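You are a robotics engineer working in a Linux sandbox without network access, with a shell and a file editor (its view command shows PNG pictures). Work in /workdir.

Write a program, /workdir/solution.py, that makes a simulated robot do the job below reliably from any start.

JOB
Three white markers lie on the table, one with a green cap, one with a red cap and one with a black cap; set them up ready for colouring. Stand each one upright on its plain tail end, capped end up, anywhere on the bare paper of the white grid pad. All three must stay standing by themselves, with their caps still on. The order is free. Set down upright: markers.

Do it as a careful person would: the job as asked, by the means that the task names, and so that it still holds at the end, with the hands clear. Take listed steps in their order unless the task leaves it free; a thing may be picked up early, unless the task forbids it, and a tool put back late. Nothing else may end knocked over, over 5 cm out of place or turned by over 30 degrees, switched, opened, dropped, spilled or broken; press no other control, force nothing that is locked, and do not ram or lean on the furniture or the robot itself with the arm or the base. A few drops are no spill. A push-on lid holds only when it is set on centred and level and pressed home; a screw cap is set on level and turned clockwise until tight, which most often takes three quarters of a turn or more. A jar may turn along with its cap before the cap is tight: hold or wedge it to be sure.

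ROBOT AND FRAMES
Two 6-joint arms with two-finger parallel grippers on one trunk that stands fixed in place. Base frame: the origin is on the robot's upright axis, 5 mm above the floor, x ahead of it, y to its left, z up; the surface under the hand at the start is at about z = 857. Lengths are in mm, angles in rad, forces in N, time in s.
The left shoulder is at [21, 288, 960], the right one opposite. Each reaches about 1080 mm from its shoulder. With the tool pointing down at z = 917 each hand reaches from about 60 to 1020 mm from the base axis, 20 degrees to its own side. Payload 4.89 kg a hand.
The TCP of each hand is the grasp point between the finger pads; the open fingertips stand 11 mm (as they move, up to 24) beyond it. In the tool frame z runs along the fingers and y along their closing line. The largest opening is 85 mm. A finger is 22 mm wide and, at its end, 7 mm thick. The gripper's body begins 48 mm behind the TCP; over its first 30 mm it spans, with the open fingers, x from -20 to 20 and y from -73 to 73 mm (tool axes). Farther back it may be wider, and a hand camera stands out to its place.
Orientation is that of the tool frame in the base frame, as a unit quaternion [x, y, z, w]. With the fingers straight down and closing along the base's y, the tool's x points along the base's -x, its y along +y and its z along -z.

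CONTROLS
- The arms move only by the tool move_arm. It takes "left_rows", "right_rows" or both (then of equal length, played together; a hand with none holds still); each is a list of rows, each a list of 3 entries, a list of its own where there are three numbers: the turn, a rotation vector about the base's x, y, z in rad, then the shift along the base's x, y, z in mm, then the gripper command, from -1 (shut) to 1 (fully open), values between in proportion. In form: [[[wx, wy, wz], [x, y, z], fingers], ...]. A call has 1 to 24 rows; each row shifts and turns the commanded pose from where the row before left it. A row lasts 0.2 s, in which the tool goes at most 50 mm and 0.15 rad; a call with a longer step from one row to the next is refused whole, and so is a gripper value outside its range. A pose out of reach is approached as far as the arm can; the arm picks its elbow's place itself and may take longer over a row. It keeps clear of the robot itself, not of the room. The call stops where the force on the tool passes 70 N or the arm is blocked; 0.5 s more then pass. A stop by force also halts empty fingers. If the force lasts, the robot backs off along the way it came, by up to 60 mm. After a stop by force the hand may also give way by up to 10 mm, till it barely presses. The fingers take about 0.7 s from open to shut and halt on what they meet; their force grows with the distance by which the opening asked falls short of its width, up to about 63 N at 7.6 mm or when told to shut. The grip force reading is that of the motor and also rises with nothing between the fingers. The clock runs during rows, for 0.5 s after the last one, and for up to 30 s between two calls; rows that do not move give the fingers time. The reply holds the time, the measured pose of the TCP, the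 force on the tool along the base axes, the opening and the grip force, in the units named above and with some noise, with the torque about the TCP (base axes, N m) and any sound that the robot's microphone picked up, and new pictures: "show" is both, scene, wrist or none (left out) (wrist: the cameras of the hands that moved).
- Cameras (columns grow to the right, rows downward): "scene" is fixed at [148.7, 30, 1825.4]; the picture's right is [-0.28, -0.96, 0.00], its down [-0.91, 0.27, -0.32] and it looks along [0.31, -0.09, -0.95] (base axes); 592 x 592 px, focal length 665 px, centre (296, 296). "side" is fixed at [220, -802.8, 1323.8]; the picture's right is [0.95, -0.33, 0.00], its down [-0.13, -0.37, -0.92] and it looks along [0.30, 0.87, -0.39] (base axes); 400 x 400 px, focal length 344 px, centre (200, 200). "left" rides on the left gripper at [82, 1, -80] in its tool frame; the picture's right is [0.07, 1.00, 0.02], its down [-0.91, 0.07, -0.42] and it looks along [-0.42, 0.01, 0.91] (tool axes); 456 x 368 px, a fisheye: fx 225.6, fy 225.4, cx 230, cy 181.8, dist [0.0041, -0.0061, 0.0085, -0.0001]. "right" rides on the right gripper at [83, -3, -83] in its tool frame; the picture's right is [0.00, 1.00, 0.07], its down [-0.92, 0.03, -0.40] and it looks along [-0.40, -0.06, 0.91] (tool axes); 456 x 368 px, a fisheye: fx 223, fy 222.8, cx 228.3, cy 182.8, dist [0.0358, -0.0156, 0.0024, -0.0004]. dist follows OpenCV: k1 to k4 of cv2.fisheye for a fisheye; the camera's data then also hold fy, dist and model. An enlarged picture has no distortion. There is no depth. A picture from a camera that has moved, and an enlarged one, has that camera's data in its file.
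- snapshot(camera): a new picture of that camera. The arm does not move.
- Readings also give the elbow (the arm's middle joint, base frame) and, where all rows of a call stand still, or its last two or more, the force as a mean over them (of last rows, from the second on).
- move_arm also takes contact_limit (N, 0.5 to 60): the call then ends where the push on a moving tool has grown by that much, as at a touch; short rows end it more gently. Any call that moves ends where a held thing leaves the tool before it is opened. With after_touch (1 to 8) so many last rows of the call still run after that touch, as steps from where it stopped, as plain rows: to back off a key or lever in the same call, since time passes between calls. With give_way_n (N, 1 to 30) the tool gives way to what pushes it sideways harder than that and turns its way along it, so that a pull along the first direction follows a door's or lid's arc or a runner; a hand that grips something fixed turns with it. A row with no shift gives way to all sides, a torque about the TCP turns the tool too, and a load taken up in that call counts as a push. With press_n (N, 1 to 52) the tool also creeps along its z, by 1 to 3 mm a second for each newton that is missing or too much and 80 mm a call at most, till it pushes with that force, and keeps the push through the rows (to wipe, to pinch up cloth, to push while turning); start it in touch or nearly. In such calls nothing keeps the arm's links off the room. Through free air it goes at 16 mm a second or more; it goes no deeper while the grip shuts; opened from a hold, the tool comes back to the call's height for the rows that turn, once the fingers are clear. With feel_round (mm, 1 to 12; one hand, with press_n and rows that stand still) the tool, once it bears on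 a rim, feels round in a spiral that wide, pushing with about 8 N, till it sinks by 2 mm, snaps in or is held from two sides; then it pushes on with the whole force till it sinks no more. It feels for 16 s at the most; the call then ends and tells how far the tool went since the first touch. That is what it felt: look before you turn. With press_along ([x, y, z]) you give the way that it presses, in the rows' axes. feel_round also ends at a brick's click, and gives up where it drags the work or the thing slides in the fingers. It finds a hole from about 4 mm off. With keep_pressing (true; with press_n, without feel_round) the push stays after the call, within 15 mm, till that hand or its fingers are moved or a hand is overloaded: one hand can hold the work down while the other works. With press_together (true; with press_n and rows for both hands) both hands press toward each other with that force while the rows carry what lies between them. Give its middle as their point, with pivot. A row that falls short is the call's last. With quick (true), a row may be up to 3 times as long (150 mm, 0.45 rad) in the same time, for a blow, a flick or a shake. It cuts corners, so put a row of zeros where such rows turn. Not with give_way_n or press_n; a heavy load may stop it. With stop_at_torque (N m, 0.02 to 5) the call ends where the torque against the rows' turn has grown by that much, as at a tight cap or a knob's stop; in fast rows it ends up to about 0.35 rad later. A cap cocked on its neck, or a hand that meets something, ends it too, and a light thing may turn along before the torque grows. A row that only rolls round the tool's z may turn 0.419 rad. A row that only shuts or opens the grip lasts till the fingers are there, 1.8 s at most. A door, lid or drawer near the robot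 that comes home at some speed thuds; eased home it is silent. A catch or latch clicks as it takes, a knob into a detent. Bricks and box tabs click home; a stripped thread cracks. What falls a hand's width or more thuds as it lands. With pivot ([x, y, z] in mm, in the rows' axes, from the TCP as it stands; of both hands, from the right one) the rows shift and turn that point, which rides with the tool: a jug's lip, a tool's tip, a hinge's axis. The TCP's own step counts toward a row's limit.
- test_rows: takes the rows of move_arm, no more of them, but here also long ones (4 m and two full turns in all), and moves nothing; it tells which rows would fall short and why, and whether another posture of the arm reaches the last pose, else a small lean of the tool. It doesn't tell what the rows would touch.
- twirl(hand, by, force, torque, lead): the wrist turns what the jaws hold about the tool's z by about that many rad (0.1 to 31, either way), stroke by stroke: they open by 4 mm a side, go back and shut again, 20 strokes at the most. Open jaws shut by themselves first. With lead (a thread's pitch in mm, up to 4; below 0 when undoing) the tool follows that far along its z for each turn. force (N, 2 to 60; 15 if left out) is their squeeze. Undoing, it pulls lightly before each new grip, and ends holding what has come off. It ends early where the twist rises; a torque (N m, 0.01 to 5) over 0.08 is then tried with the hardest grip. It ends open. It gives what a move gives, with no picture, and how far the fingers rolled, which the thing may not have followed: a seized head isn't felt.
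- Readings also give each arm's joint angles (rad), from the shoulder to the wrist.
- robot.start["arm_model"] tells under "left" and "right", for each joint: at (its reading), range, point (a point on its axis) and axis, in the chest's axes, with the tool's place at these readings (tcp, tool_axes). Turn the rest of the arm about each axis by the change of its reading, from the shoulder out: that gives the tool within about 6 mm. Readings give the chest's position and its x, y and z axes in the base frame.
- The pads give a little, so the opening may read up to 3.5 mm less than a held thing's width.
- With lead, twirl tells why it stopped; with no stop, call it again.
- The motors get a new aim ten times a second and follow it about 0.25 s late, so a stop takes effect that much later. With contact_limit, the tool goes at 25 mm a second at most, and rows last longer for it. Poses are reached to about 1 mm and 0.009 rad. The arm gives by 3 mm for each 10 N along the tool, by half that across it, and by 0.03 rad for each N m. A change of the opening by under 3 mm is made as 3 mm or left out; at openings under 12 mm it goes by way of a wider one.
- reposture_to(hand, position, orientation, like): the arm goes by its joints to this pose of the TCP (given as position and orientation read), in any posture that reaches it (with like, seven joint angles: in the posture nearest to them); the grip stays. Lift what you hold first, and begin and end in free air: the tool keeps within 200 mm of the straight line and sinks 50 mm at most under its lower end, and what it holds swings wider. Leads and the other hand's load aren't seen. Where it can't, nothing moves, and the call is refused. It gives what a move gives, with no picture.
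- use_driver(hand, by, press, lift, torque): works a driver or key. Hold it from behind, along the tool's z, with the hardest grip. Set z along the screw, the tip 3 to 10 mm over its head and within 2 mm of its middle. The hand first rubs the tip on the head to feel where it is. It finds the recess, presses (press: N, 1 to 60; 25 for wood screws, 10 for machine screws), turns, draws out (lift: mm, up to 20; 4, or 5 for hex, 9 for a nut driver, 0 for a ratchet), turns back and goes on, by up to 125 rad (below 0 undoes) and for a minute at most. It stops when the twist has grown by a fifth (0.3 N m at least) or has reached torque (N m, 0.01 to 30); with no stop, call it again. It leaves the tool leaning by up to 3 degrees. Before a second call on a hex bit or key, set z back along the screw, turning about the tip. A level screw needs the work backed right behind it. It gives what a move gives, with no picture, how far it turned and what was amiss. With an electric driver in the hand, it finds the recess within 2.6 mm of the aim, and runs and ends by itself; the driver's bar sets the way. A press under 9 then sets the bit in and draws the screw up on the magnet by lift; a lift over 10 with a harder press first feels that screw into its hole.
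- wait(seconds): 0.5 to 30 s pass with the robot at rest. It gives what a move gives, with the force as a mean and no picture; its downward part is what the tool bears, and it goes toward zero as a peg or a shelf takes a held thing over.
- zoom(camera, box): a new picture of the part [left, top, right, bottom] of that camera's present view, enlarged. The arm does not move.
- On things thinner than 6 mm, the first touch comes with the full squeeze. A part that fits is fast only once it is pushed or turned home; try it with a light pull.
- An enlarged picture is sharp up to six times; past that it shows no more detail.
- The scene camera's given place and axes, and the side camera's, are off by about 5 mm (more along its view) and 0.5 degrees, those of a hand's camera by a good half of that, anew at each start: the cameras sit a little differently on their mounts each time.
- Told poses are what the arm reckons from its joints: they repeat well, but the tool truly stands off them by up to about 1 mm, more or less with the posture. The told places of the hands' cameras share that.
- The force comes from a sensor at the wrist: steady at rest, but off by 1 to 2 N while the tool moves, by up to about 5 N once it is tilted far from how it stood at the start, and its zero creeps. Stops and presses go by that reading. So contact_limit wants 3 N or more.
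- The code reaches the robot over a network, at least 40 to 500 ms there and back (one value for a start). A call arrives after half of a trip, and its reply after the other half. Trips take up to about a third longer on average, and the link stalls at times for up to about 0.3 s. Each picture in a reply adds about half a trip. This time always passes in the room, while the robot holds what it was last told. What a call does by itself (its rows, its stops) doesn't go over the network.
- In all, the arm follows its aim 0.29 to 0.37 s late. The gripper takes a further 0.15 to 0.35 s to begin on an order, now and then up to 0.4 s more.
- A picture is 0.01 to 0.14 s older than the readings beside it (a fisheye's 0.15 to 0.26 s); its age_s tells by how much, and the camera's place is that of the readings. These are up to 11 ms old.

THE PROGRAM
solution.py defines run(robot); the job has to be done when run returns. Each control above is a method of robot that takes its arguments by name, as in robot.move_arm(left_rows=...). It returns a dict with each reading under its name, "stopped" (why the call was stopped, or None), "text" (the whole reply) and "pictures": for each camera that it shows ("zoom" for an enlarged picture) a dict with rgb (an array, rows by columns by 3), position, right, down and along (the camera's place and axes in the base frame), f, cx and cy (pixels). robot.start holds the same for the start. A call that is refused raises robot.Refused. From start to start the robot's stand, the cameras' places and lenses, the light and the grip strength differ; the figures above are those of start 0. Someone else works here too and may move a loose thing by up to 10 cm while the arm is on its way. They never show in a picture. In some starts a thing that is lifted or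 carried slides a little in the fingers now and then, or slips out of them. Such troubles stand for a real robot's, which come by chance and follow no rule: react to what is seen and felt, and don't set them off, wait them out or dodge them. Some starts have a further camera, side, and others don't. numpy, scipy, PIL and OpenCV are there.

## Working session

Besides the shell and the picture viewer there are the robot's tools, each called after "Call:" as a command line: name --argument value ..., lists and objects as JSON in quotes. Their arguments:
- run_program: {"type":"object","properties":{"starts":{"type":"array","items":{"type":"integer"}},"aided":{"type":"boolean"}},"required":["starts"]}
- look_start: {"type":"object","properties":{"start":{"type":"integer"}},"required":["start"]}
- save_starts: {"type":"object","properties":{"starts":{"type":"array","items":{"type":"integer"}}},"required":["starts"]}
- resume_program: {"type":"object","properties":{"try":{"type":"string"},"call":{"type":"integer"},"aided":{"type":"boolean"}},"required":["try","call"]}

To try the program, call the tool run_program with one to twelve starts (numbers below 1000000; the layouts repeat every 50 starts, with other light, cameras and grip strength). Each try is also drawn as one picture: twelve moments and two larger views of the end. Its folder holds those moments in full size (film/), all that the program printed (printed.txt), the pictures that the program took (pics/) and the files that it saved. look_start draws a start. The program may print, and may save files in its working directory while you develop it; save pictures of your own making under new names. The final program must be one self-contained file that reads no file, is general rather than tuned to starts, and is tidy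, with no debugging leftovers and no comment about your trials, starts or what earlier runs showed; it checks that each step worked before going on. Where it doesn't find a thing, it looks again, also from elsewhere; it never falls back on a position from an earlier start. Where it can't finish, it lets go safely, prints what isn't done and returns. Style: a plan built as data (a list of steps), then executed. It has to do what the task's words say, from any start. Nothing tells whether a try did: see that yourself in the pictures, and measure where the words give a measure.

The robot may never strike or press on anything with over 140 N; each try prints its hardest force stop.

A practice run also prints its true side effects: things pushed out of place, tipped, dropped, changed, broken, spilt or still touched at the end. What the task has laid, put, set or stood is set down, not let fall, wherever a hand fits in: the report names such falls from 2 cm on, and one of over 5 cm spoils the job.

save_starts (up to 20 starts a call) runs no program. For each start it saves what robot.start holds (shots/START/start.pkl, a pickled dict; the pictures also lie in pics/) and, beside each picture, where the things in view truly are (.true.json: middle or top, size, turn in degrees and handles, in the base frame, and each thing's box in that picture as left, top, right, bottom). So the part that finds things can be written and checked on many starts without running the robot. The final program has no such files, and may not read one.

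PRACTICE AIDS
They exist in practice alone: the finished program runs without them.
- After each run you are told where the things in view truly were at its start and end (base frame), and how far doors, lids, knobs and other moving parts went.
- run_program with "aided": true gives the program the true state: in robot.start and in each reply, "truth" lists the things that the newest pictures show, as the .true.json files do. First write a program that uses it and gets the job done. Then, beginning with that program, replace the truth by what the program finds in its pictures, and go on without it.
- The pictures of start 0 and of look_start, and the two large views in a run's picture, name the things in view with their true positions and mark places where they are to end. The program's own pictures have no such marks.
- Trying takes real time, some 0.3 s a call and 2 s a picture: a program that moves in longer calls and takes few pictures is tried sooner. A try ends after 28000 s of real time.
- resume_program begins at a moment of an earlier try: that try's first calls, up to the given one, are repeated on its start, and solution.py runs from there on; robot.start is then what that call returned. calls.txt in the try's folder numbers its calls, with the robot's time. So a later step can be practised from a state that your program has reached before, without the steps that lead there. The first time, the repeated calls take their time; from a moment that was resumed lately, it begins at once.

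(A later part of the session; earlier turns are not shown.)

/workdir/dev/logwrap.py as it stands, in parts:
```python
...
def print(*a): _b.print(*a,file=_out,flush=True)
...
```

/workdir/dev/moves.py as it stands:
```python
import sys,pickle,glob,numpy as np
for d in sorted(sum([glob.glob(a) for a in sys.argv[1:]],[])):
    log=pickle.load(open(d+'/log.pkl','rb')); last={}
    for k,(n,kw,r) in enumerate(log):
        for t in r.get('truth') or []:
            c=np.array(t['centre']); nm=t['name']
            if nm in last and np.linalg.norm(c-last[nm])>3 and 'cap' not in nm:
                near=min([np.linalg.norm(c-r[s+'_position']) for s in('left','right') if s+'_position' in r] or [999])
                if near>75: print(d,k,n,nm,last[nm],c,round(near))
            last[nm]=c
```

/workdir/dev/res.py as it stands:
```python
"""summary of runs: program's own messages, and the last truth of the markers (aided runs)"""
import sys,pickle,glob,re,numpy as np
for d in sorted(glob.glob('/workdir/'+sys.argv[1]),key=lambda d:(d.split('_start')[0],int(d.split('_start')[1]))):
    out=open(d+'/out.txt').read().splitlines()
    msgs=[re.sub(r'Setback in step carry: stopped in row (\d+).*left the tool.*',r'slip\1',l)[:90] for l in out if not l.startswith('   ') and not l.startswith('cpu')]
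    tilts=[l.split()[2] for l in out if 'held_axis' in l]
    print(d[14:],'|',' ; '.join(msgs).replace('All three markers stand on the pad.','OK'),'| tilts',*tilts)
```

Call:
run_program --starts '[6555,706,757,808,859,910,961,1012,1063,1114]' --aided true

```text
start 6555: the program ran to its end; ended at 152 s after 73 calls; force stops 0; side effects: none; picture: runs/010_start6555/film.png
truly, at the start (base frame, mm): green marker middle [613.0, -147.0, 763.0], turned 108.0 degrees; grid paper pad middle [838.0, 19.0, 760.0], turned -84.0 degrees; red marker middle [590.0, -45.0, 763.0], turned 81.0 degrees; black marker middle [589.0, 100.0, 763.0], turned 106.0 degrees; tumbler middle [597.0, -278.0, 802.0], turned 139.0 degrees; black marker cap middle [641.0, 112.0, 763.0], turned 109.0 degrees; green marker cap middle [664.0, -134.0, 763.0], turned 111.0 degrees; round greeting stamp middle [820.0, -384.0, 763.0], turned 96.0 degrees; stamp positioner lid middle [818.0, -398.0, 767.0], turned to -0.0 degrees (shut 0.0, open 174.0); stamp positioner middle [825.0, -397.0, 762.0], turned -84.0 degrees; red marker cap middle [642.0, -56.0, 763.0], turned 85.0 degrees; month stamp case spine middle [919.0, -59.0, 769.0], turned to -0.0 degrees (shut 0.0, open 90.0); red ink pad lid middle [793.0, -548.0, 771.0], turned to -0.0 degrees (shut 0.0, open 118.0); red ink pad middle [794.0, -548.0, 763.0], turned -82.0 degrees; test print card middle [989.0, -381.0, 757.0], its own corners [[918.0, -360.0, 757.0], [954.0, -446.0, 757.0], [1061.0, -402.0, 757.0], [1025.0, -316.0, 757.0]], 100% lying open; black ink cube lid middle [912.0, -505.0, 773.0], turned -65.0 degrees
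truly, at the end (base frame, mm): green marker middle [766.0, -134.0, 824.0], turned -31.0 degrees; grid paper pad middle [838.0, 19.0, 760.0], turned -84.0 degrees; red marker middle [754.0, 13.0, 824.0], turned -15.0 degrees; black marker middle [735.0, 171.0, 824.0], turned 29.0 degrees; tumbler middle [597.0, -278.0, 802.0], turned 139.0 degrees; black marker cap middle [735.0, 171.0, 877.0], turned 29.0 degrees; garden stamp case spine middle [752.0, 450.0, 760.0], turned to 90.0 degrees (shut 0.0, open 90.0); garden stamp case lid middle [743.0, 524.0, 761.0], turned to 90.0 degrees (shut 0.0, open 90.0); garden stamp case sleeve middle [744.0, 519.0, 759.0], turned to -0.0 degrees (shut 0.0, open 5.0); garden stamp case middle [761.0, 379.0, 762.0], turned -83.0 degrees
truly, parts that move: stamp positioner lid turns from 0 (shut) to 174 (open) degrees: -0 at the start, -0 to -0 on the way, -0 at the end; month stamp case spine turns from 0 (shut) to 90 (open) degrees: -0 at the start, -0 to -0 on the way, -0 at the end; red ink pad lid turns from 0 (shut) to 118 (open) degrees: -0 at the start, -0 to -0 on the way, -0 at the end; garden stamp case spine turns from 0 (shut) to 90 (open) degrees: 90 at the start, 90 to 90 on the way, 90 at the end; garden stamp case lid turns from 0 (shut) to 90 (open) degrees: 90 at the start, 90 to 90 on the way, 90 at the end; garden stamp case sleeve turns from 0 (shut) to 5 (open) degrees: -0 at the start, -0 to -0 on the way, -0 at the end; tea stamp case lid turns from 0 (shut) to 90 (open) degrees: -0 at the start, -0 to -0 on the way, -0 at the end; month stamp case sleeve turns from 0 (shut) to 5 (open) degrees: 0 at the start, 0 to 0 on the way, 0 at the end

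start 706: the program ran to its end; ended at 211 s after 103 calls; force stops 0; side effects: none; picture: runs/010_start706/film.png
truly, at the start (base frame, mm): green marker middle [383.0, 22.0, 705.0], turned -87.0 degrees; grid paper pad middle [638.0, 86.0, 702.0], turned -85.0 degrees; red marker middle [382.0, 182.0, 705.0], turned 75.0 degrees; black marker middle [390.0, -83.0, 705.0], turned -67.0 degrees; tea stamp case spine middle [696.0, 296.0, 712.0], turned to -0.0 degrees (shut 0.0, open 90.0); moth stamp middle [726.0, 489.0, 702.0], turned -87.0 degrees; month stamp case spine middle [721.0, 4.0, 712.0], turned to -0.0 degrees (shut 0.0, open 90.0); garden stamp case middle [562.0, 463.0, 704.0], turned -84.0 degrees; tea stamp case sleeve middle [701.0, 231.0, 718.0], turned to -0.0 degrees (shut 0.0, open 5.0); tea stamp case lid middle [702.0, 227.0, 716.0], turned to -0.0 degrees (shut 0.0, open 90.0); best-wishes stamp middle [771.0, 492.0, 702.0], turned -87.0 degrees; daisy stamp sheet middle [773.0, 492.0, 701.0], turned -87.0 degrees; tea stamp case middle [701.0, 230.0, 708.0], turned -85.0 degrees; desk mat middle [669.0, 546.0, 700.0], turned -85.0 degrees; round greeting stamp middle [614.0, -333.0, 706.0], turned 95.0 degrees; stamp positioner lid middle [611.0, -348.0, 710.0], turned to -0.0 degrees (shut 0.0, open 174.0)
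truly, at the end (base frame, mm): green marker middle [561.0, 28.0, 768.0], turned -149.0 degrees; grid paper pad middle [643.0, 88.0, 702.0], turned -84.0 degrees; red marker middle [535.0, 232.0, 768.0], turned 46.0 degrees; black marker middle [565.0, -90.0, 768.0], turned -70.0 degrees; red marker cap middle [535.0, 232.0, 824.0], turned 46.0 degrees; garden stamp case middle [562.0, 463.0, 704.0], turned -84.0 degrees; red ink pad lid middle [587.0, -500.0, 713.0], turned to -0.0 degrees (shut 0.0, open 118.0); red ink pad middle [588.0, -500.0, 705.0], turned -87.0 degrees; garden stamp case spine middle [554.0, 536.0, 702.0], turned to 90.0 degrees (shut 0.0, open 90.0); stamp positioner lid middle [611.0, -348.0, 710.0], turned to -0.0 degrees (shut 0.0, open 174.0); round greeting stamp middle [614.0, -333.0, 706.0], turned 95.0 degrees; stamp positioner middle [619.0, -347.0, 704.0], turned -85.0 degrees; garden stamp case sleeve middle [545.0, 609.0, 701.0], turned to -0.0 degrees (shut 0.0, open 5.0); garden stamp case lid middle [545.0, 613.0, 703.0], turned to 90.0 degrees (shut 0.0, open 90.0); black ink cube lid middle [718.0, -455.0, 716.0], turned -77.0 degrees; desk mat middle [669.0, 546.0, 700.0], turned -85.0 degrees
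truly, parts that move: tea stamp case spine turns from 0 (shut) to 90 (open) degrees: -0 at the start, -0 to -0 on the way, -0 at the end; month stamp case spine turns from 0 (shut) to 90 (open) degrees: -0 at the start, -0 to -0 on the way, -0 at the end; tea stamp case sleeve turns from 0 (shut) to 5 (open) degrees: -0 at the start, -0 to -0 on the way, -0 at the end; tea stamp case lid turns from 0 (shut) to 90 (open) degrees: -0 at the start, -0 to -0 on the way, -0 at the end; stamp positioner lid turns from 0 (shut) to 174 (open) degrees: -0 at the start, -0 to -0 on the way, -0 at the end; garden stamp case spine turns from 0 (shut) to 90 (open) degrees: 90 at the start, 90 to 90 on the way, 90 at the end; month stamp case sleeve turns from 0 (shut) to 5 (open) degrees: 0 at the start, 0 to 0 on the way, 0 at the end; garden stamp case sleeve turns from 0 (shut) to 5 (open) degrees: -0 at the start, -0 to -0 on the way, -0 at the end

start 757: the program ran to its end; ended at 160 s after 73 calls; force stops 0; side effects: none; picture: runs/010_start757/film.png
truly, at the start (base frame, mm): green marker middle [481.0, 150.0, 878.0], turned 103.0 degrees; grid paper pad middle [778.0, 33.0, 875.0], turned -84.0 degrees; red marker middle [516.0, -180.0, 878.0], turned 89.0 degrees; black marker middle [493.0, -37.0, 878.0], turned 77.0 degrees; red marker cap middle [577.0, -184.0, 878.0], turned 92.0 degrees; black marker cap middle [552.0, -54.0, 878.0], turned 80.0 degrees; green marker cap middle [541.0, 160.0, 878.0], turned 106.0 degrees; garden stamp case middle [686.0, 447.0, 876.0], turned -82.0 degrees; tea stamp case spine middle [837.0, 266.0, 885.0], turned to -0.0 degrees (shut 0.0, open 90.0); garden stamp case spine middle [675.0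, 528.0, 874.0], turned to 90.0 degrees (shut 0.0, open 90.0); round greeting stamp middle [761.0, -431.0, 878.0], turned 96.0 degrees; tea stamp case sleeve middle [845.0, 195.0, 893.0], turned to -0.0 degrees (shut 0.0, open 5.0); tea stamp case lid middle [845.0, 190.0, 890.0], turned to -0.0 degrees (shut 0.0, open 90.0); stamp positioner lid middle [758.0, -447.0, 883.0], turned to -0.0 degrees (shut 0.0, open 174.0); stamp positioner middle [767.0, -447.0, 876.0], turned -84.0 degrees; tea stamp case middle [845.0, 194.0, 881.0], turned -84.0 degrees
truly, at the end (base frame, mm): green marker middle [668.0, 156.0, 948.0], turned 32.0 degrees; grid paper pad middle [778.0, 33.0, 875.0], turned -84.0 degrees; red marker middle [700.0, -164.0, 948.0], turned -29.0 degrees; black marker middle [689.0, -27.0, 948.0], turned -17.0 degrees; green marker cap middle [668.0, 156.0, 1009.0], turned 32.0 degrees; garden stamp case middle [686.0, 447.0, 876.0], turned -82.0 degrees; garden stamp case spine middle [675.0, 528.0, 874.0], turned to 90.0 degrees (shut 0.0, open 90.0); red marker cap middle [700.0, -164.0, 1009.0], turned -29.0 degrees; garden stamp case sleeve middle [664.0, 608.0, 873.0], turned to -0.0 degrees (shut 0.0, open 5.0); garden stamp case lid middle [664.0, 614.0, 875.0], turned to 90.0 degrees (shut 0.0, open 90.0); stamp positioner lid middle [758.0, -447.0, 883.0], turned to -0.0 degrees (shut 0.0, open 174.0); round greeting stamp middle [761.0, -431.0, 878.0], turned 96.0 degrees; stamp positioner middle [767.0, -447.0, 876.0], turned -84.0 degrees; red ink pad lid middle [729.0, -622.0, 886.0], turned to -0.0 degrees (shut 0.0, open 118.0); red ink pad middle [729.0, -620.0, 877.0], turned -20.0 degrees
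truly, parts that move: tea stamp case spine turns from 0 (shut) to 90 (open) degrees: -0 at the start, -0 to -0 on the way, -0 at the end; garden stamp case spine turns from 0 (shut) to 90 (open) degrees: 90 at the start, 90 to 90 on the way, 90 at the end; tea stamp case sleeve turns from 0 (shut) to 5 (open) degrees: -0 at the start, -0 to -0 on the way, -0 at the end; tea stamp case lid turns from 0 (shut) to 90 (open) degrees: -0 at the start, -0 to -0 on the way, -0 at the end; stamp positioner lid turns from 0 (shut) to 174 (open) degrees: -0 at the start, -0 to -0 on the way, -0 at the end; month stamp case spine turns from 0 (shut) to 90 (open) degrees: -0 at the start, -0 to -0 on the way, -0 at the end; garden stamp case sleeve turns from 0 (shut) to 5 (open) degrees: -0 at the start, -0 to -0 on the way, -0 at the end; garden stamp case lid turns from 0 (shut) to 90 (open) degrees: 90 at the start, 90 to 90 on the way, 90 at the end

start 808: the program ran to its end; ended at 200 s after 95 calls; force stops 0; side effects: none; picture: runs/010_start808/film.png
truly, at the start (base frame, mm): green marker middle [379.0, 4.0, 755.0], turned -102.0 degrees; grid paper pad middle [631.0, 29.0, 753.0], turned -86.0 degrees; red marker middle [380.0, -172.0, 755.0], turned -101.0 degrees; black marker middle [351.0, 144.0, 755.0], turned 76.0 degrees; round greeting stamp middle [602.0, -384.0, 756.0], turned 94.0 degrees; stamp positioner lid middle [600.0, -398.0, 760.0], turned to -0.0 degrees (shut 0.0, open 174.0); stamp positioner middle [607.0, -398.0, 754.0], turned -86.0 degrees; tea stamp case spine middle [691.0, 235.0, 762.0], turned to -0.0 degrees (shut 0.0, open 90.0); tea stamp case sleeve middle [696.0, 171.0, 768.0], turned to -0.0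 degrees (shut 0.0, open 5.0); tea stamp case lid middle [696.0, 167.0, 766.0], turned to -0.0 degrees (shut 0.0, open 90.0); tea stamp case middle [696.0, 170.0, 758.0], turned -86.0 degrees; tumbler middle [767.0, -379.0, 794.0], turned 79.0 degrees; black ink cube lid middle [676.0, -519.0, 766.0], turned -44.0 degrees; test print card middle [777.0, -386.0, 749.0], its own corners [[704.0, -363.0, 749.0], [738.0, -452.0, 749.0], [850.0, -408.0, 749.0], [815.0, -320.0, 749.0]], 100% lying open; black ink cube middle [676.0, -519.0, 757.0], turned -44.0 degrees; red ink pad lid middle [570.0, -553.0, 763.0], turned to -0.0 degrees (shut 0.0, open 118.0)
truly, at the end (base frame, mm): green marker middle [549.0, -4.0, 817.0], turned 150.0 degrees; grid paper pad middle [631.0, 29.0, 753.0], turned -86.0 degrees; red marker middle [569.0, -133.0, 817.0], turned -14.0 degrees; black marker middle [535.0, 170.0, 817.0], turned 30.0 degrees; black marker cap middle [535.0, 170.0, 872.0], turned 30.0 degrees; garden stamp case middle [561.0, 401.0, 754.0], turned -84.0 degrees; garden stamp case spine middle [554.0, 474.0, 752.0], turned to 90.0 degrees (shut 0.0, open 90.0); stamp positioner lid middle [600.0, -398.0, 760.0], turned to -0.0 degrees (shut 0.0, open 174.0); round greeting stamp middle [602.0, -384.0, 756.0], turned 94.0 degrees; stamp positioner middle [607.0, -398.0, 754.0], turned -86.0 degrees; red ink pad lid middle [570.0, -553.0, 763.0], turned to -0.0 degrees (shut 0.0, open 118.0); garden stamp case lid middle [547.0, 550.0, 753.0], turned to 90.0 degrees (shut 0.0, open 90.0); garden stamp case sleeve middle [547.0, 545.0, 751.0], turned to -0.0 degrees (shut 0.0, open 5.0); red ink pad middle [571.0, -553.0, 755.0], turned -82.0 degrees; red marker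 cap middle [569.0, -133.0, 872.0], turned -14.0 degrees; black ink cube lid middle [676.0, -519.0, 766.0], turned -44.0 degrees
truly, parts that move: stamp positioner lid turns from 0 (shut) to 174 (open) degrees: -0 at the start, -0 to -0 on the way, -0 at the end; tea stamp case spine turns from 0 (shut) to 90 (open) degrees: -0 at the start, -0 to -0 on the way, -0 at the end; tea stamp case sleeve turns from 0 (shut) to 5 (open) degrees: -0 at the start, -0 to -0 on the way, -0 at the end; tea stamp case lid turns from 0 (shut) to 90 (open) degrees: -0 at the start, -0 to -0 on the way, -0 at the end; red ink pad lid turns from 0 (shut) to 118 (open) degrees: -0 at the start, -0 to -0 on the way, -0 at the end; garden stamp case spine turns from 0 (shut) to 90 (open) degrees: 90 at the start, 90 to 90 on the way, 90 at the end; garden stamp case lid turns from 0 (shut) to 90 (open) degrees: 90 at the start, 90 to 90 on the way, 90 at the end; garden stamp case sleeve turns from 0 (shut) to 5 (open) degrees: -0 at the start, -0 to -0 on the way, -0 at the end

start 859: the program ran to its end; ended at 169 s after 79 calls; force stops 0; side effects: none; picture: runs/010_start859/film.png
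truly, at the start (base frame, mm): green marker middle [359.0, 9.0, 712.0], turned -83.0 degrees; grid paper pad middle [620.0, 13.0, 709.0], turned -90.0 degrees; red marker middle [364.0, -167.0, 712.0], turned -103.0 degrees; black marker middle [359.0, 149.0, 712.0], turned 72.0 degrees; tea stamp case spine middle [695.0, 218.0, 718.0], turned to -0.0 degrees (shut 0.0, open 90.0); garden stamp case middle [574.0, 397.0, 711.0], turned -88.0 degrees; tea stamp case sleeve middle [696.0, 153.0, 725.0], turned to -0.0 degrees (shut 0.0, open 5.0); tea stamp case lid middle [696.0, 148.0, 723.0], turned to -0.0 degrees (shut 0.0, open 90.0); tea stamp case middle [696.0, 152.0, 714.0], turned -90.0 degrees; moth stamp middle [741.0, 411.0, 709.0], turned -92.0 degrees; garden stamp case spine middle [571.0, 471.0, 708.0], turned to 90.0 degrees (shut 0.0, open 90.0); desk mat middle [689.0, 472.0, 706.0], turned -90.0 degrees; best-wishes stamp middle [787.0, 409.0, 709.0], turned -92.0 degrees; daisy stamp sheet middle [789.0, 409.0, 707.0], turned -92.0 degrees; month stamp case spine middle [697.0, -77.0, 718.0], turned to -0.0 degrees (shut 0.0, open 90.0); round greeting stamp middle [563.0, -407.0, 712.0], turned 90.0 degrees
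truly, at the end (base frame, mm): green marker middle [536.0, 12.0, 775.0], turned -149.0 degrees; grid paper pad middle [620.0, 13.0, 709.0], turned -90.0 degrees; red marker middle [541.0, -148.0, 775.0], turned -150.0 degrees; black marker middle [528.0, 174.0, 775.0], turned 46.0 degrees; stamp positioner lid middle [559.0, -422.0, 716.0], turned to -0.0 degrees (shut 0.0, open 174.0); black marker cap middle [528.0, 174.0, 831.0], turned 46.0 degrees; round greeting stamp middle [563.0, -407.0, 712.0], turned 90.0 degrees; stamp positioner middle [567.0, -422.0, 711.0], turned -90.0 degrees; garden stamp case middle [574.0, 397.0, 711.0], turned -88.0 degrees; garden stamp case spine middle [571.0, 471.0, 708.0], turned to 90.0 degrees (shut 0.0, open 90.0); red ink pad lid middle [519.0, -574.0, 720.0], turned to -0.0 degrees (shut 0.0, open 118.0); red marker cap middle [541.0, -148.0, 831.0], turned -150.0 degrees; red ink pad middle [521.0, -574.0, 712.0], turned -93.0 degrees; garden stamp case lid middle [569.0, 549.0, 710.0], turned to 90.0 degrees (shut 0.0, open 90.0); garden stamp case sleeve middle [569.0, 545.0, 707.0], turned to -0.0 degrees (shut 0.0, open 5.0); black ink cube lid middle [628.0, -565.0, 722.0], turned -47.0 degrees
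truly, parts that move: tea stamp case spine turns from 0 (shut) to 90 (open) degrees: -0 at the start, -0 to -0 on the way, -0 at the end; tea stamp case sleeve turns from 0 (shut) to 5 (open) degrees: -0 at the start, -0 to -0 on the way, -0 at the end; tea stamp case lid turns from 0 (shut) to 90 (open) degrees: -0 at the start, -0 to -0 on the way, -0 at the end; garden stamp case spine turns from 0 (shut) to 90 (open) degrees: 90 at the start, 90 to 90 on the way, 90 at the end; month stamp case spine turns from 0 (shut) to 90 (open) degrees: -0 at the start, -0 to -0 on the way, -0 at the end; stamp positioner lid turns from 0 (shut) to 174 (open) degrees: -0 at the start, -0 to -0 on the way, -0 at the end; garden stamp case sleeve turns from 0 (shut) to 5 (open) degrees: -0 at the start, -0 to -0 on the way, -0 at the end; garden stamp case lid turns from 0 (shut) to 90 (open) degrees: 90 at the start, 90 to 90 on the way, 90 at the end

start 910: the program ran to its end; ended at 165 s after 73 calls; force stops 0; side effects: none; picture: runs/010_start910/film.png
truly, at the start (base frame, mm): green marker middle [374.0, -4.0, 696.0], turned 95.0 degrees; grid paper pad middle [619.0, 37.0, 693.0], turned -88.0 degrees; red marker middle [374.0, -155.0, 696.0], turned 109.0 degrees; black marker middle [355.0, 136.0, 696.0], turned 99.0 degrees; garden stamp case middle [563.0, 405.0, 695.0], turned -86.0 degrees; tea stamp case spine middle [685.0, 237.0, 702.0], turned to -0.0 degrees (shut 0.0, open 90.0); red marker cap middle [426.0, -141.0, 696.0], turned 114.0 degrees; round greeting stamp middle [578.0, -368.0, 697.0], turned 92.0 degrees; tea stamp case sleeve middle [687.0, 175.0, 709.0], turned to -0.0 degrees (shut 0.0, open 5.0);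 stamp positioner lid middle [575.0, -382.0, 700.0], turned to -0.0 degrees (shut 0.0, open 174.0); tea stamp case lid middle [688.0, 170.0, 707.0], turned to -0.0 degrees (shut 0.0, open 90.0); stamp positioner middle [582.0, -382.0, 695.0], turned -88.0 degrees; tea stamp case middle [687.0, 174.0, 699.0], turned -88.0 degrees; garden stamp case spine middle [558.0, 476.0, 693.0], turned to 90.0 degrees (shut 0.0, open 90.0); month stamp case spine middle [696.0, -46.0, 702.0], turned to -0.0 degrees (shut 0.0, open 90.0); black marker cap middle [409.0, 141.0, 696.0], turned 103.0 degrees
truly, at the end (base frame, mm): green marker middle [545.0, -5.0, 757.0], turned -105.0 degrees; grid paper pad middle [619.0, 37.0, 693.0], turned -88.0 degrees; red marker middle [544.0, -123.0, 757.0], turned -15.0 degrees; black marker middle [527.0, 182.0, 757.0], turned 45.0 degrees; black marker cap middle [527.0, 181.0, 811.0], turned 45.0 degrees; stamp positioner lid middle [575.0, -382.0, 700.0], turned to -0.0 degrees (shut 0.0, open 174.0); garden stamp case middle [563.0, 405.0, 695.0], turned -86.0 degrees; garden stamp case spine middle [558.0, 476.0, 693.0], turned to 90.0 degrees (shut 0.0, open 90.0); red ink pad lid middle [552.0, -529.0, 704.0], turned to -0.0 degrees (shut 0.0, open 118.0); round greeting stamp middle [578.0, -368.0, 697.0], turned 92.0 degrees; stamp positioner middle [582.0, -382.0, 695.0], turned -88.0 degrees; red ink pad middle [553.0, -529.0, 696.0], turned -97.0 degrees; garden stamp case lid middle [553.0, 552.0, 694.0], turned to 90.0 degrees (shut 0.0, open 90.0); garden stamp case sleeve middle [553.0, 547.0, 692.0], turned to -0.0 degrees (shut 0.0, open 5.0); black ink cube lid middle [635.0, -517.0, 706.0], turned -70.0 degrees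; black ink cube middle [635.0, -517.0, 698.0], turned -70.0 degrees
truly, parts that move: tea stamp case spine turns from 0 (shut) to 90 (open) degrees: -0 at the start, -0 to -0 on the way, -0 at the end; tea stamp case sleeve turns from 0 (shut) to 5 (open) degrees: -0 at the start, -0 to -0 on the way, -0 at the end; stamp positioner lid turns from 0 (shut) to 174 (open) degrees: -0 at the start, -0 to -0 on the way, -0 at the end; tea stamp case lid turns from 0 (shut) to 90 (open) degrees: -0 at the start, -0 to -0 on the way, -0 at the end; garden stamp case spine turns from 0 (shut) to 90 (open) degrees: 90 at the start, 90 to 90 on the way, 90 at the end; month stamp case spine turns from 0 (shut) to 90 (open) degrees: -0 at the start, -0 to -0 on the way, -0 at the end; garden stamp case lid turns from 0 (shut) to 90 (open) degrees: 90 at the start, 90 to 90 on the way, 90 at the end; garden stamp case sleeve turns from 0 (shut) to 5 (open) degrees: -0 at the start, -0 to -0 on the way, -0 at the end

start 961: the program ran to its end; ended at 156 s after 73 calls; force stops 0; side effects: none; picture: runs/010_start961/film.png
truly, at the start (base frame, mm): green marker middle [493.0, -142.0, 820.0], turned 90.0 degrees; grid paper pad middle [757.0, 40.0, 817.0], turned -86.0 degrees; red marker middle [474.0, 139.0, 820.0], turned 94.0 degrees; black marker middle [479.0, -20.0, 820.0], turned 85.0 degrees; green marker cap middle [553.0, -145.0, 820.0], turned 94.0 degrees; red marker cap middle [534.0, 140.0, 820.0], turned 98.0 degrees; tumbler middle [560.0, -373.0, 862.0], turned -172.0 degrees; garden stamp case middle [679.0, 449.0, 819.0], turned -84.0 degrees; black marker cap middle [539.0, -29.0, 820.0], turned 88.0 degrees; tea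 stamp case spine middle [822.0, 266.0, 827.0], turned to -0.0 degrees (shut 0.0, open 90.0); round greeting stamp middle [727.0, -414.0, 820.0], turned 94.0 degrees; stamp positioner lid middle [725.0, -430.0, 825.0], turned to -0.0 degrees (shut 0.0, open 174.0); tea stamp case sleeve middle [828.0, 196.0, 834.0], turned to -0.0 degrees (shut 0.0, open 5.0); stamp positioner middle [733.0, -430.0, 818.0], turned -86.0 degrees; garden stamp case spine middle [671.0, 528.0, 816.0], turned to 90.0 degrees (shut 0.0, open 90.0); tea stamp case lid middle [828.0, 191.0, 832.0], turned to -0.0 degrees (shut 0.0, open 90.0)
truly, at the end (base frame, mm): green marker middle [674.0, -136.0, 888.0], turned -30.0 degrees; grid paper pad middle [757.0, 40.0, 817.0], turned -86.0 degrees; red marker middle [658.0, 166.0, 888.0], turned 0.0 degrees; black marker middle [662.0, -2.0, 888.0], turned 1.0 degrees; tumbler middle [560.0, -373.0, 862.0], turned -172.0 degrees; red marker cap middle [658.0, 166.0, 948.0], turned 0.0 degrees; garden stamp case middle [679.0, 449.0, 819.0], turned -84.0 degrees; garden stamp case spine middle [671.0, 528.0, 816.0], turned to 90.0 degrees (shut 0.0, open 90.0); green marker cap middle [674.0, -136.0, 948.0], turned -30.0 degrees; stamp positioner lid middle [725.0, -430.0, 825.0], turned to -0.0 degrees (shut 0.0, open 174.0); round greeting stamp middle [727.0, -414.0, 820.0], turned 94.0 degrees; stamp positioner middle [733.0, -430.0, 818.0], turned -86.0 degrees; garden stamp case sleeve middle [663.0, 607.0, 815.0], turned to -0.0 degrees (shut 0.0, open 5.0); garden stamp case lid middle [662.0, 612.0, 818.0], turned to 90.0 degrees (shut 0.0, open 90.0); red ink pad lid middle [695.0, -601.0, 829.0], turned to -0.0 degrees (shut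 0.0, open 118.0); red ink pad middle [696.0, -602.0, 820.0], turned -126.0 degrees
truly, parts that move: tea stamp case spine turns from 0 (shut) to 90 (open) degrees: -0 at the start, -0 to -0 on the way, -0 at the end; stamp positioner lid turns from 0 (shut) to 174 (open) degrees: -0 at the start, -0 to -0 on the way, -0 at the end; tea stamp case sleeve turns from 0 (shut) to 5 (open) degrees: -0 at the start, -0 to -0 on the way, -0 at the end; garden stamp case spine turns from 0 (shut) to 90 (open) degrees: 90 at the start, 90 to 90 on the way, 90 at the end; tea stamp case lid turns from 0 (shut) to 90 (open) degrees: -0 at the start, -0 to -0 on the way, -0 at the end; month stamp case spine turns from 0 (shut) to 90 (open) degrees: -0 at the start, -0 to -0 on the way, -0 at the end; garden stamp case sleeve turns from 0 (shut) to 5 (open) degrees: -0 at the start, -0 to -0 on the way, -0 at the end; garden stamp case lid turns from 0 (shut) to 90 (open) degrees: 90 at the start, 90 to 90 on the way, 90 at the end

start 1012: the program ran to its end; ended at 164 s after 76 calls; force stops 0; side effects: none; picture: runs/010_start1012/film.png
truly, at the start (base frame, mm): green marker middle [375.0, -124.0, 692.0], turned 72.0 degrees; grid paper pad middle [640.0, 47.0, 689.0], turned -90.0 degrees; red marker middle [386.0, 45.0, 692.0], turned 82.0 degrees; black marker middle [357.0, 167.0, 692.0], turned 71.0 degrees; tea stamp case spine middle [714.0, 245.0, 698.0], turned to -0.0 degrees (shut 0.0, open 90.0); round greeting stamp middle [580.0, -360.0, 692.0], turned 90.0 degrees; stamp positioner lid middle [576.0, -374.0, 696.0], turned to -0.0 degrees (shut 0.0, open 174.0); garden stamp case middle [599.0, 420.0, 691.0], turned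 -89.0 degrees; stamp positioner middle [584.0, -374.0, 691.0], turned -90.0 degrees; tea stamp case sleeve middle [714.0, 182.0, 705.0], turned to -0.0 degrees (shut 0.0, open 5.0); tea stamp case lid middle [714.0, 178.0, 703.0], turned to -0.0 degrees (shut 0.0, open 90.0); tea stamp case middle [714.0, 181.0, 694.0], turned -90.0 degrees; test print card middle [752.0, -374.0, 686.0], its own corners [[682.0, -346.0, 686.0], [709.0, -437.0, 686.0], [822.0, -403.0, 686.0], [795.0, -312.0, 686.0]], 100% lying open; moth stamp middle [761.0, 431.0, 689.0], turned -92.0 degrees; garden stamp case spine middle [597.0, 492.0, 688.0], turned to 90.0 degrees (shut 0.0, open 90.0); month stamp case spine middle [713.0, -40.0, 698.0], turned to -0.0 degrees (shut 0.0, open 90.0)
truly, at the end (base frame, mm): green marker middle [553.0, -115.0, 753.0], turned -30.0 degrees; grid paper pad middle [640.0, 47.0, 689.0], turned -90.0 degrees; red marker middle [561.0, 50.0, 753.0], turned -135.0 degrees; black marker middle [552.0, 206.0, 753.0], turned 45.0 degrees; black marker cap middle [552.0, 206.0, 807.0], turned 45.0 degrees; red ink pad lid middle [539.0, -522.0, 700.0], turned to -0.0 degrees (shut 0.0, open 118.0); stamp positioner lid middle [576.0, -374.0, 696.0], turned to -0.0 degrees (shut 0.0, open 174.0); red ink pad middle [540.0, -522.0, 692.0], turned -80.0 degrees; round greeting stamp middle [580.0, -360.0, 692.0], turned 90.0 degrees; stamp positioner middle [584.0, -374.0, 691.0], turned -90.0 degrees; garden stamp case middle [599.0, 420.0, 691.0], turned -89.0 degrees; garden stamp case spine middle [597.0, 492.0, 688.0], turned to 90.0 degrees (shut 0.0, open 90.0); garden stamp case sleeve middle [595.0, 563.0, 688.0], turned to -0.0 degrees (shut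 0.0, open 5.0); garden stamp case lid middle [595.0, 568.0, 690.0], turned to 90.0 degrees (shut 0.0, open 90.0); green marker cap middle [553.0, -115.0, 807.0], turned -30.0 degrees; blue ink pad lid middle [565.0, -629.0, 700.0], turned to -0.0 degrees (shut 0.0, open 118.0)
truly, parts that move: tea stamp case spine turns from 0 (shut) to 90 (open) degrees: -0 at the start, -0 to -0 on the way, -0 at the end; stamp positioner lid turns from 0 (shut) to 174 (open) degrees: -0 at the start, -0 to -0 on the way, -0 at the end; tea stamp case sleeve turns from 0 (shut) to 5 (open) degrees: -0 at the start, -0 to -0 on the way, -0 at the end; tea stamp case lid turns from 0 (shut) to 90 (open) degrees: -0 at the start, -0 to -0 on the way, -0 at the end; garden stamp case spine turns from 0 (shut) to 90 (open) degrees: 90 at the start, 90 to 90 on the way, 90 at the end; month stamp case spine turns from 0 (shut) to 90 (open) degrees: -0 at the start, -0 to -0 on the way, -0 at the end; garden stamp case sleeve turns from 0 (shut) to 5 (open) degrees: -0 at the start, -0 to -0 on the way, -0 at the end; garden stamp case lid turns from 0 (shut) to 90 (open) degrees: 90 at the start, 90 to 90 on the way, 90 at the end

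start 1063: the program ran to its end; ended at 144 s after 71 calls; force stops 0; side effects: none; picture: runs/010_start1063/film.png
truly, at the start (base frame, mm): green marker middle [391.0, -177.0, 887.0], turned 71.0 degrees; grid paper pad middle [664.0, -14.0, 884.0], turned -91.0 degrees; red marker middle [384.0, 112.0, 887.0], turned 82.0 degrees; black marker middle [375.0, -19.0, 887.0], turned 94.0 degrees; green marker cap middle [448.0, -200.0, 887.0], turned 74.0 degrees; tea stamp case spine middle [750.0, 210.0, 894.0], turned to -0.0 degrees (shut 0.0, open 90.0); round greeting stamp middle [594.0, -473.0, 887.0], turned 89.0 degrees; stamp positioner lid middle [589.0, -489.0, 892.0], turned to -0.0 degrees (shut 0.0, open 174.0); tea stamp case sleeve middle [749.0, 139.0, 902.0], turned to -0.0 degrees (shut 0.0, open 5.0); garden stamp case middle [620.0, 408.0, 886.0], turned -89.0 degrees; tea stamp case lid middle [749.0, 134.0, 900.0], turned to -0.0 degrees (shut 0.0, open 90.0); stamp positioner middle [598.0, -489.0, 885.0], turned -91.0 degrees; red marker cap middle [444.0, 100.0, 887.0], turned 85.0 degrees; tea stamp case middle [749.0, 138.0, 890.0], turned -91.0 degrees; month stamp case spine middle [747.0, -113.0, 894.0], turned to -0.0 degrees (shut 0.0, open 90.0); garden stamp case spine middle [619.0, 490.0, 883.0], turned to 90.0 degrees (shut 0.0, open 90.0)
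truly, at the end (base frame, mm): green marker middle [563.0, -173.0, 957.0], turned -30.0 degrees; grid paper pad middle [664.0, -14.0, 884.0], turned -91.0 degrees; red marker middle [562.0, 146.0, 957.0], turned 30.0 degrees; black marker middle [560.0, -13.0, 957.0], turned 0.0 degrees; green marker cap middle [563.0, -173.0, 1018.0], turned -30.0 degrees; stamp positioner lid middle [589.0, -489.0, 892.0], turned to -0.0 degrees (shut 0.0, open 174.0); round greeting stamp middle [594.0, -473.0, 887.0], turned 89.0 degrees; red marker cap middle [562.0, 146.0, 1018.0], turned 30.0 degrees; stamp positioner middle [598.0, -489.0, 885.0], turned -91.0 degrees; garden stamp case middle [620.0, 408.0, 886.0], turned -89.0 degrees; garden stamp case spine middle [619.0, 490.0, 883.0], turned to 90.0 degrees (shut 0.0, open 90.0); garden stamp case sleeve middle [617.0, 570.0, 882.0], turned to -0.0 degrees (shut 0.0, open 5.0); garden stamp case lid middle [617.0, 576.0, 884.0], turned to 90.0 degrees (shut 0.0, open 90.0); red ink pad lid middle [548.0, -658.0, 896.0], turned to -0.0 degrees (shut 0.0, open 118.0); red ink pad middle [549.0, -657.0, 887.0], turned -82.0 degrees; desk mat middle [747.0, 489.0, 881.0], turned -91.0 degrees
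truly, parts that move: tea stamp case spine turns from 0 (shut) to 90 (open) degrees: -0 at the start, -0 to -0 on the way, -0 at the end; stamp positioner lid turns from 0 (shut) to 174 (open) degrees: -0 at the start, -0 to -0 on the way, -0 at the end; tea stamp case sleeve turns from 0 (shut) to 5 (open) degrees: -0 at the start, -0 to -0 on the way, -0 at the end; tea stamp case lid turns from 0 (shut) to 90 (open) degrees: -0 at the start, -0 to -0 on the way, -0 at the end; month stamp case spine turns from 0 (shut) to 90 (open) degrees: -0 at the start, -0 to -0 on the way, -0 at the end; garden stamp case spine turns from 0 (shut) to 90 (open) degrees: 90 at the start, 90 to 90 on the way, 90 at the end; garden stamp case sleeve turns from 0 (shut) to 5 (open) degrees: -0 at the start, -0 to -0 on the way, -0 at the end; garden stamp case lid turns from 0 (shut) to 90 (open) degrees: 90 at the start, 90 to 90 on the way, 90 at the end

start 1114: the program ran to its end; ended at 242 s after 114 calls; force stops 0; side effects: none; picture: runs/010_start1114/film.png
truly, at the start (base frame, mm): green marker middle [382.0, 18.0, 661.0], turned 105.0 degrees; grid paper pad middle [629.0, 51.0, 658.0], turned -84.0 degrees; red marker middle [374.0, -133.0, 661.0], turned 95.0 degrees; black marker middle [360.0, 111.0, 661.0], turned 101.0 degrees; tea stamp case spine middle [680.0, 251.0, 667.0], turned to -0.0 degrees (shut 0.0, open 90.0); tea stamp case sleeve middle [687.0, 190.0, 673.0], turned to -0.0 degrees (shut 0.0, open 5.0); round greeting stamp middle [615.0, -350.0, 662.0], turned 96.0 degrees; tea stamp case lid middle [687.0, 185.0, 671.0], turned to -0.0 degrees (shut 0.0, open 90.0); stamp positioner lid middle [613.0, -364.0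, 665.0], turned to -0.0 degrees (shut 0.0, open 174.0); tea stamp case middle [687.0, 189.0, 663.0], turned -84.0 degrees; stamp positioner middle [620.0, -363.0, 660.0], turned -84.0 degrees; test print card middle [783.0, -346.0, 655.0], its own corners [[712.0, -326.0, 655.0], [748.0, -411.0, 655.0], [854.0, -366.0, 655.0], [818.0, -281.0, 655.0]], 100% lying open; moth stamp middle [705.0, 437.0, 658.0], turned -86.0 degrees; best-wishes stamp middle [749.0, 440.0, 658.0], turned -86.0 degrees; daisy stamp sheet middle [750.0, 440.0, 657.0], turned -86.0 degrees; garden stamp case middle [550.0, 408.0, 660.0], turned -82.0 degrees
truly, at the end (base frame, mm): green marker middle [563.0, 26.0, 721.0], turned -45.0 degrees; grid paper pad middle [629.0, 51.0, 658.0], turned -84.0 degrees; red marker middle [564.0, -110.0, 721.0], turned -30.0 degrees; black marker middle [548.0, 179.0, 721.0], turned 45.0 degrees; garden stamp case middle [550.0, 408.0, 660.0], turned -82.0 degrees; garden stamp case spine middle [540.0, 478.0, 658.0], turned to 90.0 degrees (shut 0.0, open 90.0); black marker cap middle [548.0, 179.0, 774.0], turned 45.0 degrees; red ink pad lid middle [589.0, -514.0, 669.0], turned to -0.0 degrees (shut 0.0, open 118.0); garden stamp case lid middle [530.0, 551.0, 659.0], turned to 90.0 degrees (shut 0.0, open 90.0); garden stamp case sleeve middle [531.0, 547.0, 657.0], turned to -0.0 degrees (shut 0.0, open 5.0); stamp positioner lid middle [613.0, -364.0, 665.0], turned to -0.0 degrees (shut 0.0, open 174.0); red ink pad middle [590.0, -514.0, 661.0], turned -76.0 degrees; round greeting stamp middle [615.0, -350.0, 662.0], turned 96.0 degrees; stamp positioner middle [620.0, -363.0, 660.0], turned -84.0 degrees; desk mat middle [650.0, 489.0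, 656.0], turned -84.0 degrees; red marker cap middle [564.0, -110.0, 774.0], turned -30.0 degrees
truly, parts that move: tea stamp case spine turns from 0 (shut) to 90 (open) degrees: -0 at the start, -0 to -0 on the way, -0 at the end; tea stamp case sleeve turns from 0 (shut) to 5 (open) degrees: -0 at the start, -0 to -0 on the way, -0 at the end; tea stamp case lid turns from 0 (shut) to 90 (open) degrees: -0 at the start, -0 to -0 on the way, -0 at the end; stamp positioner lid turns from 0 (shut) to 174 (open) degrees: -0 at the start, -0 to -0 on the way, -0 at the end; garden stamp case spine turns from 0 (shut) to 90 (open) degrees: 90 at the start, 90 to 90 on the way, 90 at the end; red ink pad lid turns from 0 (shut) to 118 (open) degrees: -0 at the start, -0 to -0 on the way, -0 at the end; month stamp case spine turns from 0 (shut) to 90 (open) degrees: -0 at the start, -0 to -0 on the way, -0 at the end; garden stamp case lid turns from 0 (shut) to 90 (open) degrees: 90 at the start, 90 to 90 on the way, 90 at the end
```

```bash
cd /workdir && python dev/res.py 'runs/010*'; python dev/moves.py 'runs/010*'; cat > dev/tl.py <<'E'
"""timeline: tl.py run from to [things...]"""
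import pickle,sys,numpy as np
log=pickle.load(open(f'/workdir/runs/{sys.argv[1]}/log.pkl','rb')); T={}
for k,(n,kw,r) in enumerate(log):
    new={t['name']:t for t in r.get('truth') or []}
    if int(sys.argv[2])<=k<=int(sys.argv[3]) and k:
        s='left' if 'left_rows' in kw else 'right'
        st=[x for x in kw['_stack'] if x not in('track','move','execute','run','g','<genexpr>')]
        print(k,n[:4],'/'.join(st[:2]),*( [round(r['time'],1),s[0],np.round(r[s+'_position']).astype(int),r[s+'_opening'],r[s+'_ft_force'],(r['stopped'] or '')[30:60]] if n=='move_arm' else []),*[f"{x[:5]}{np.int_(new[x]['centre'])}t{new[x].get('tilt')}" for x in sys.argv[4:] if x in new])
E
python - <<'E'
import pickle
log=pickle.load(open('/workdir/runs/010_start706/log.pkl','rb')); last=None
for k,(n,kw,r) in enumerate(log):
    for t in r.get('truth') or []:
        if t['name']=='grid paper pad' and t['centre']!=last: last=t['centre']; print(k,last)
E
```

```text
010_start706 | Setback in step set_down: the marker has turned too far in the fingers ; Setback in step free_hand: stopped in row 20 (left hand): the held thing left the tool; th ; OK | tilts 0.8 2.1 1.2 1.2 16.7 1.9 3.7 1.2 1.0
010_start757 | OK | tilts 1.3 1.0 0.7 0.8 0.1 0.2
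010_start808 | slip11 ; OK | tilts 2.7 1.1 0.3 0.6 0.3 0.5 1.1
010_start859 | OK | tilts 0.6 0.8 0.3 0.1 0.4 1.3
010_start910 | OK | tilts 0.2 1.1 0.5 0.2 0.9 0.4
010_start961 | OK | tilts 2.1 1.6 0.2 1.7 1.0 0.7
010_start1012 | OK | tilts 0.5 0.8 2.1 1.0 1.1 0.9
010_start1063 | OK | tilts 0.9 1.2 0.5 0.7 0.9 0.9
010_start1114 | slip6 ; slip12 ; OK | tilts 2.8 0.6 8.4 1.4 0.3 5.5 2.2 1.0 0.5 2.6 0.6 0.6
010_start6555 | OK | tilts 1.6 1.6 0.4 1.9 2.1 1.7
runs/010_start1114 50 snapshot green marker [561.  23. 721.] [564.  28. 721.] 999
runs/010_start1114 62 move_arm black marker [360. 109. 661.] [444. 147. 664.] 103
runs/010_start706 68 move_arm green marker [556.  28. 768.] [561.  28. 768.] 122
runs/010_start706 68 move_arm grid paper pad [638.  86. 702.] [642.  88. 702.] 232
runs/010_start706 68 move_arm month stamp case spine [721.   4. 712.] [726.   7. 712.] 239
runs/010_start706 68 move_arm December stamp [688.  80. 709.] [692.  82. 709.] 253
runs/010_start706 68 move_arm November stamp [698.  72. 709.] [703.  74. 709.] 255
runs/010_start706 68 move_arm sailboat stamp [706.  68. 714.] [711.  70. 714.] 256
runs/010_start706 68 move_arm October stamp [709.  65. 709.] [713.  67. 709.] 258
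runs/010_start706 68 move_arm September stamp [719.  57. 709.] [724.  59. 709.] 262
runs/010_start706 68 move_arm August stamp [730.  49. 709.] [735.  52. 709.] 266
runs/010_start706 68 move_arm July stamp [740.  42. 709.] [745.  44. 709.] 270
runs/010_start706 68 move_arm apple stamp [750.  36. 714.] [755.  39. 714.] 274
runs/010_start706 72 move_arm black marker [435. -78. 762.] [ 415. -125.  705.] 122
runs/010_start706 101 snapshot season stamp sheet [758.  56. 716.] [763.  59. 716.] 999
runs/010_start706 101 snapshot gift tag stamp [733.  99. 709.] [737. 102. 709.] 999
runs/010_start808 21 move_arm green marker [378.   3. 755.] [425.   1. 755.] 101
0 [638.0, 86.0, 702.0]
68 [642.0, 88.0, 702.0]
70 [643.0, 88.0, 702.0]
```

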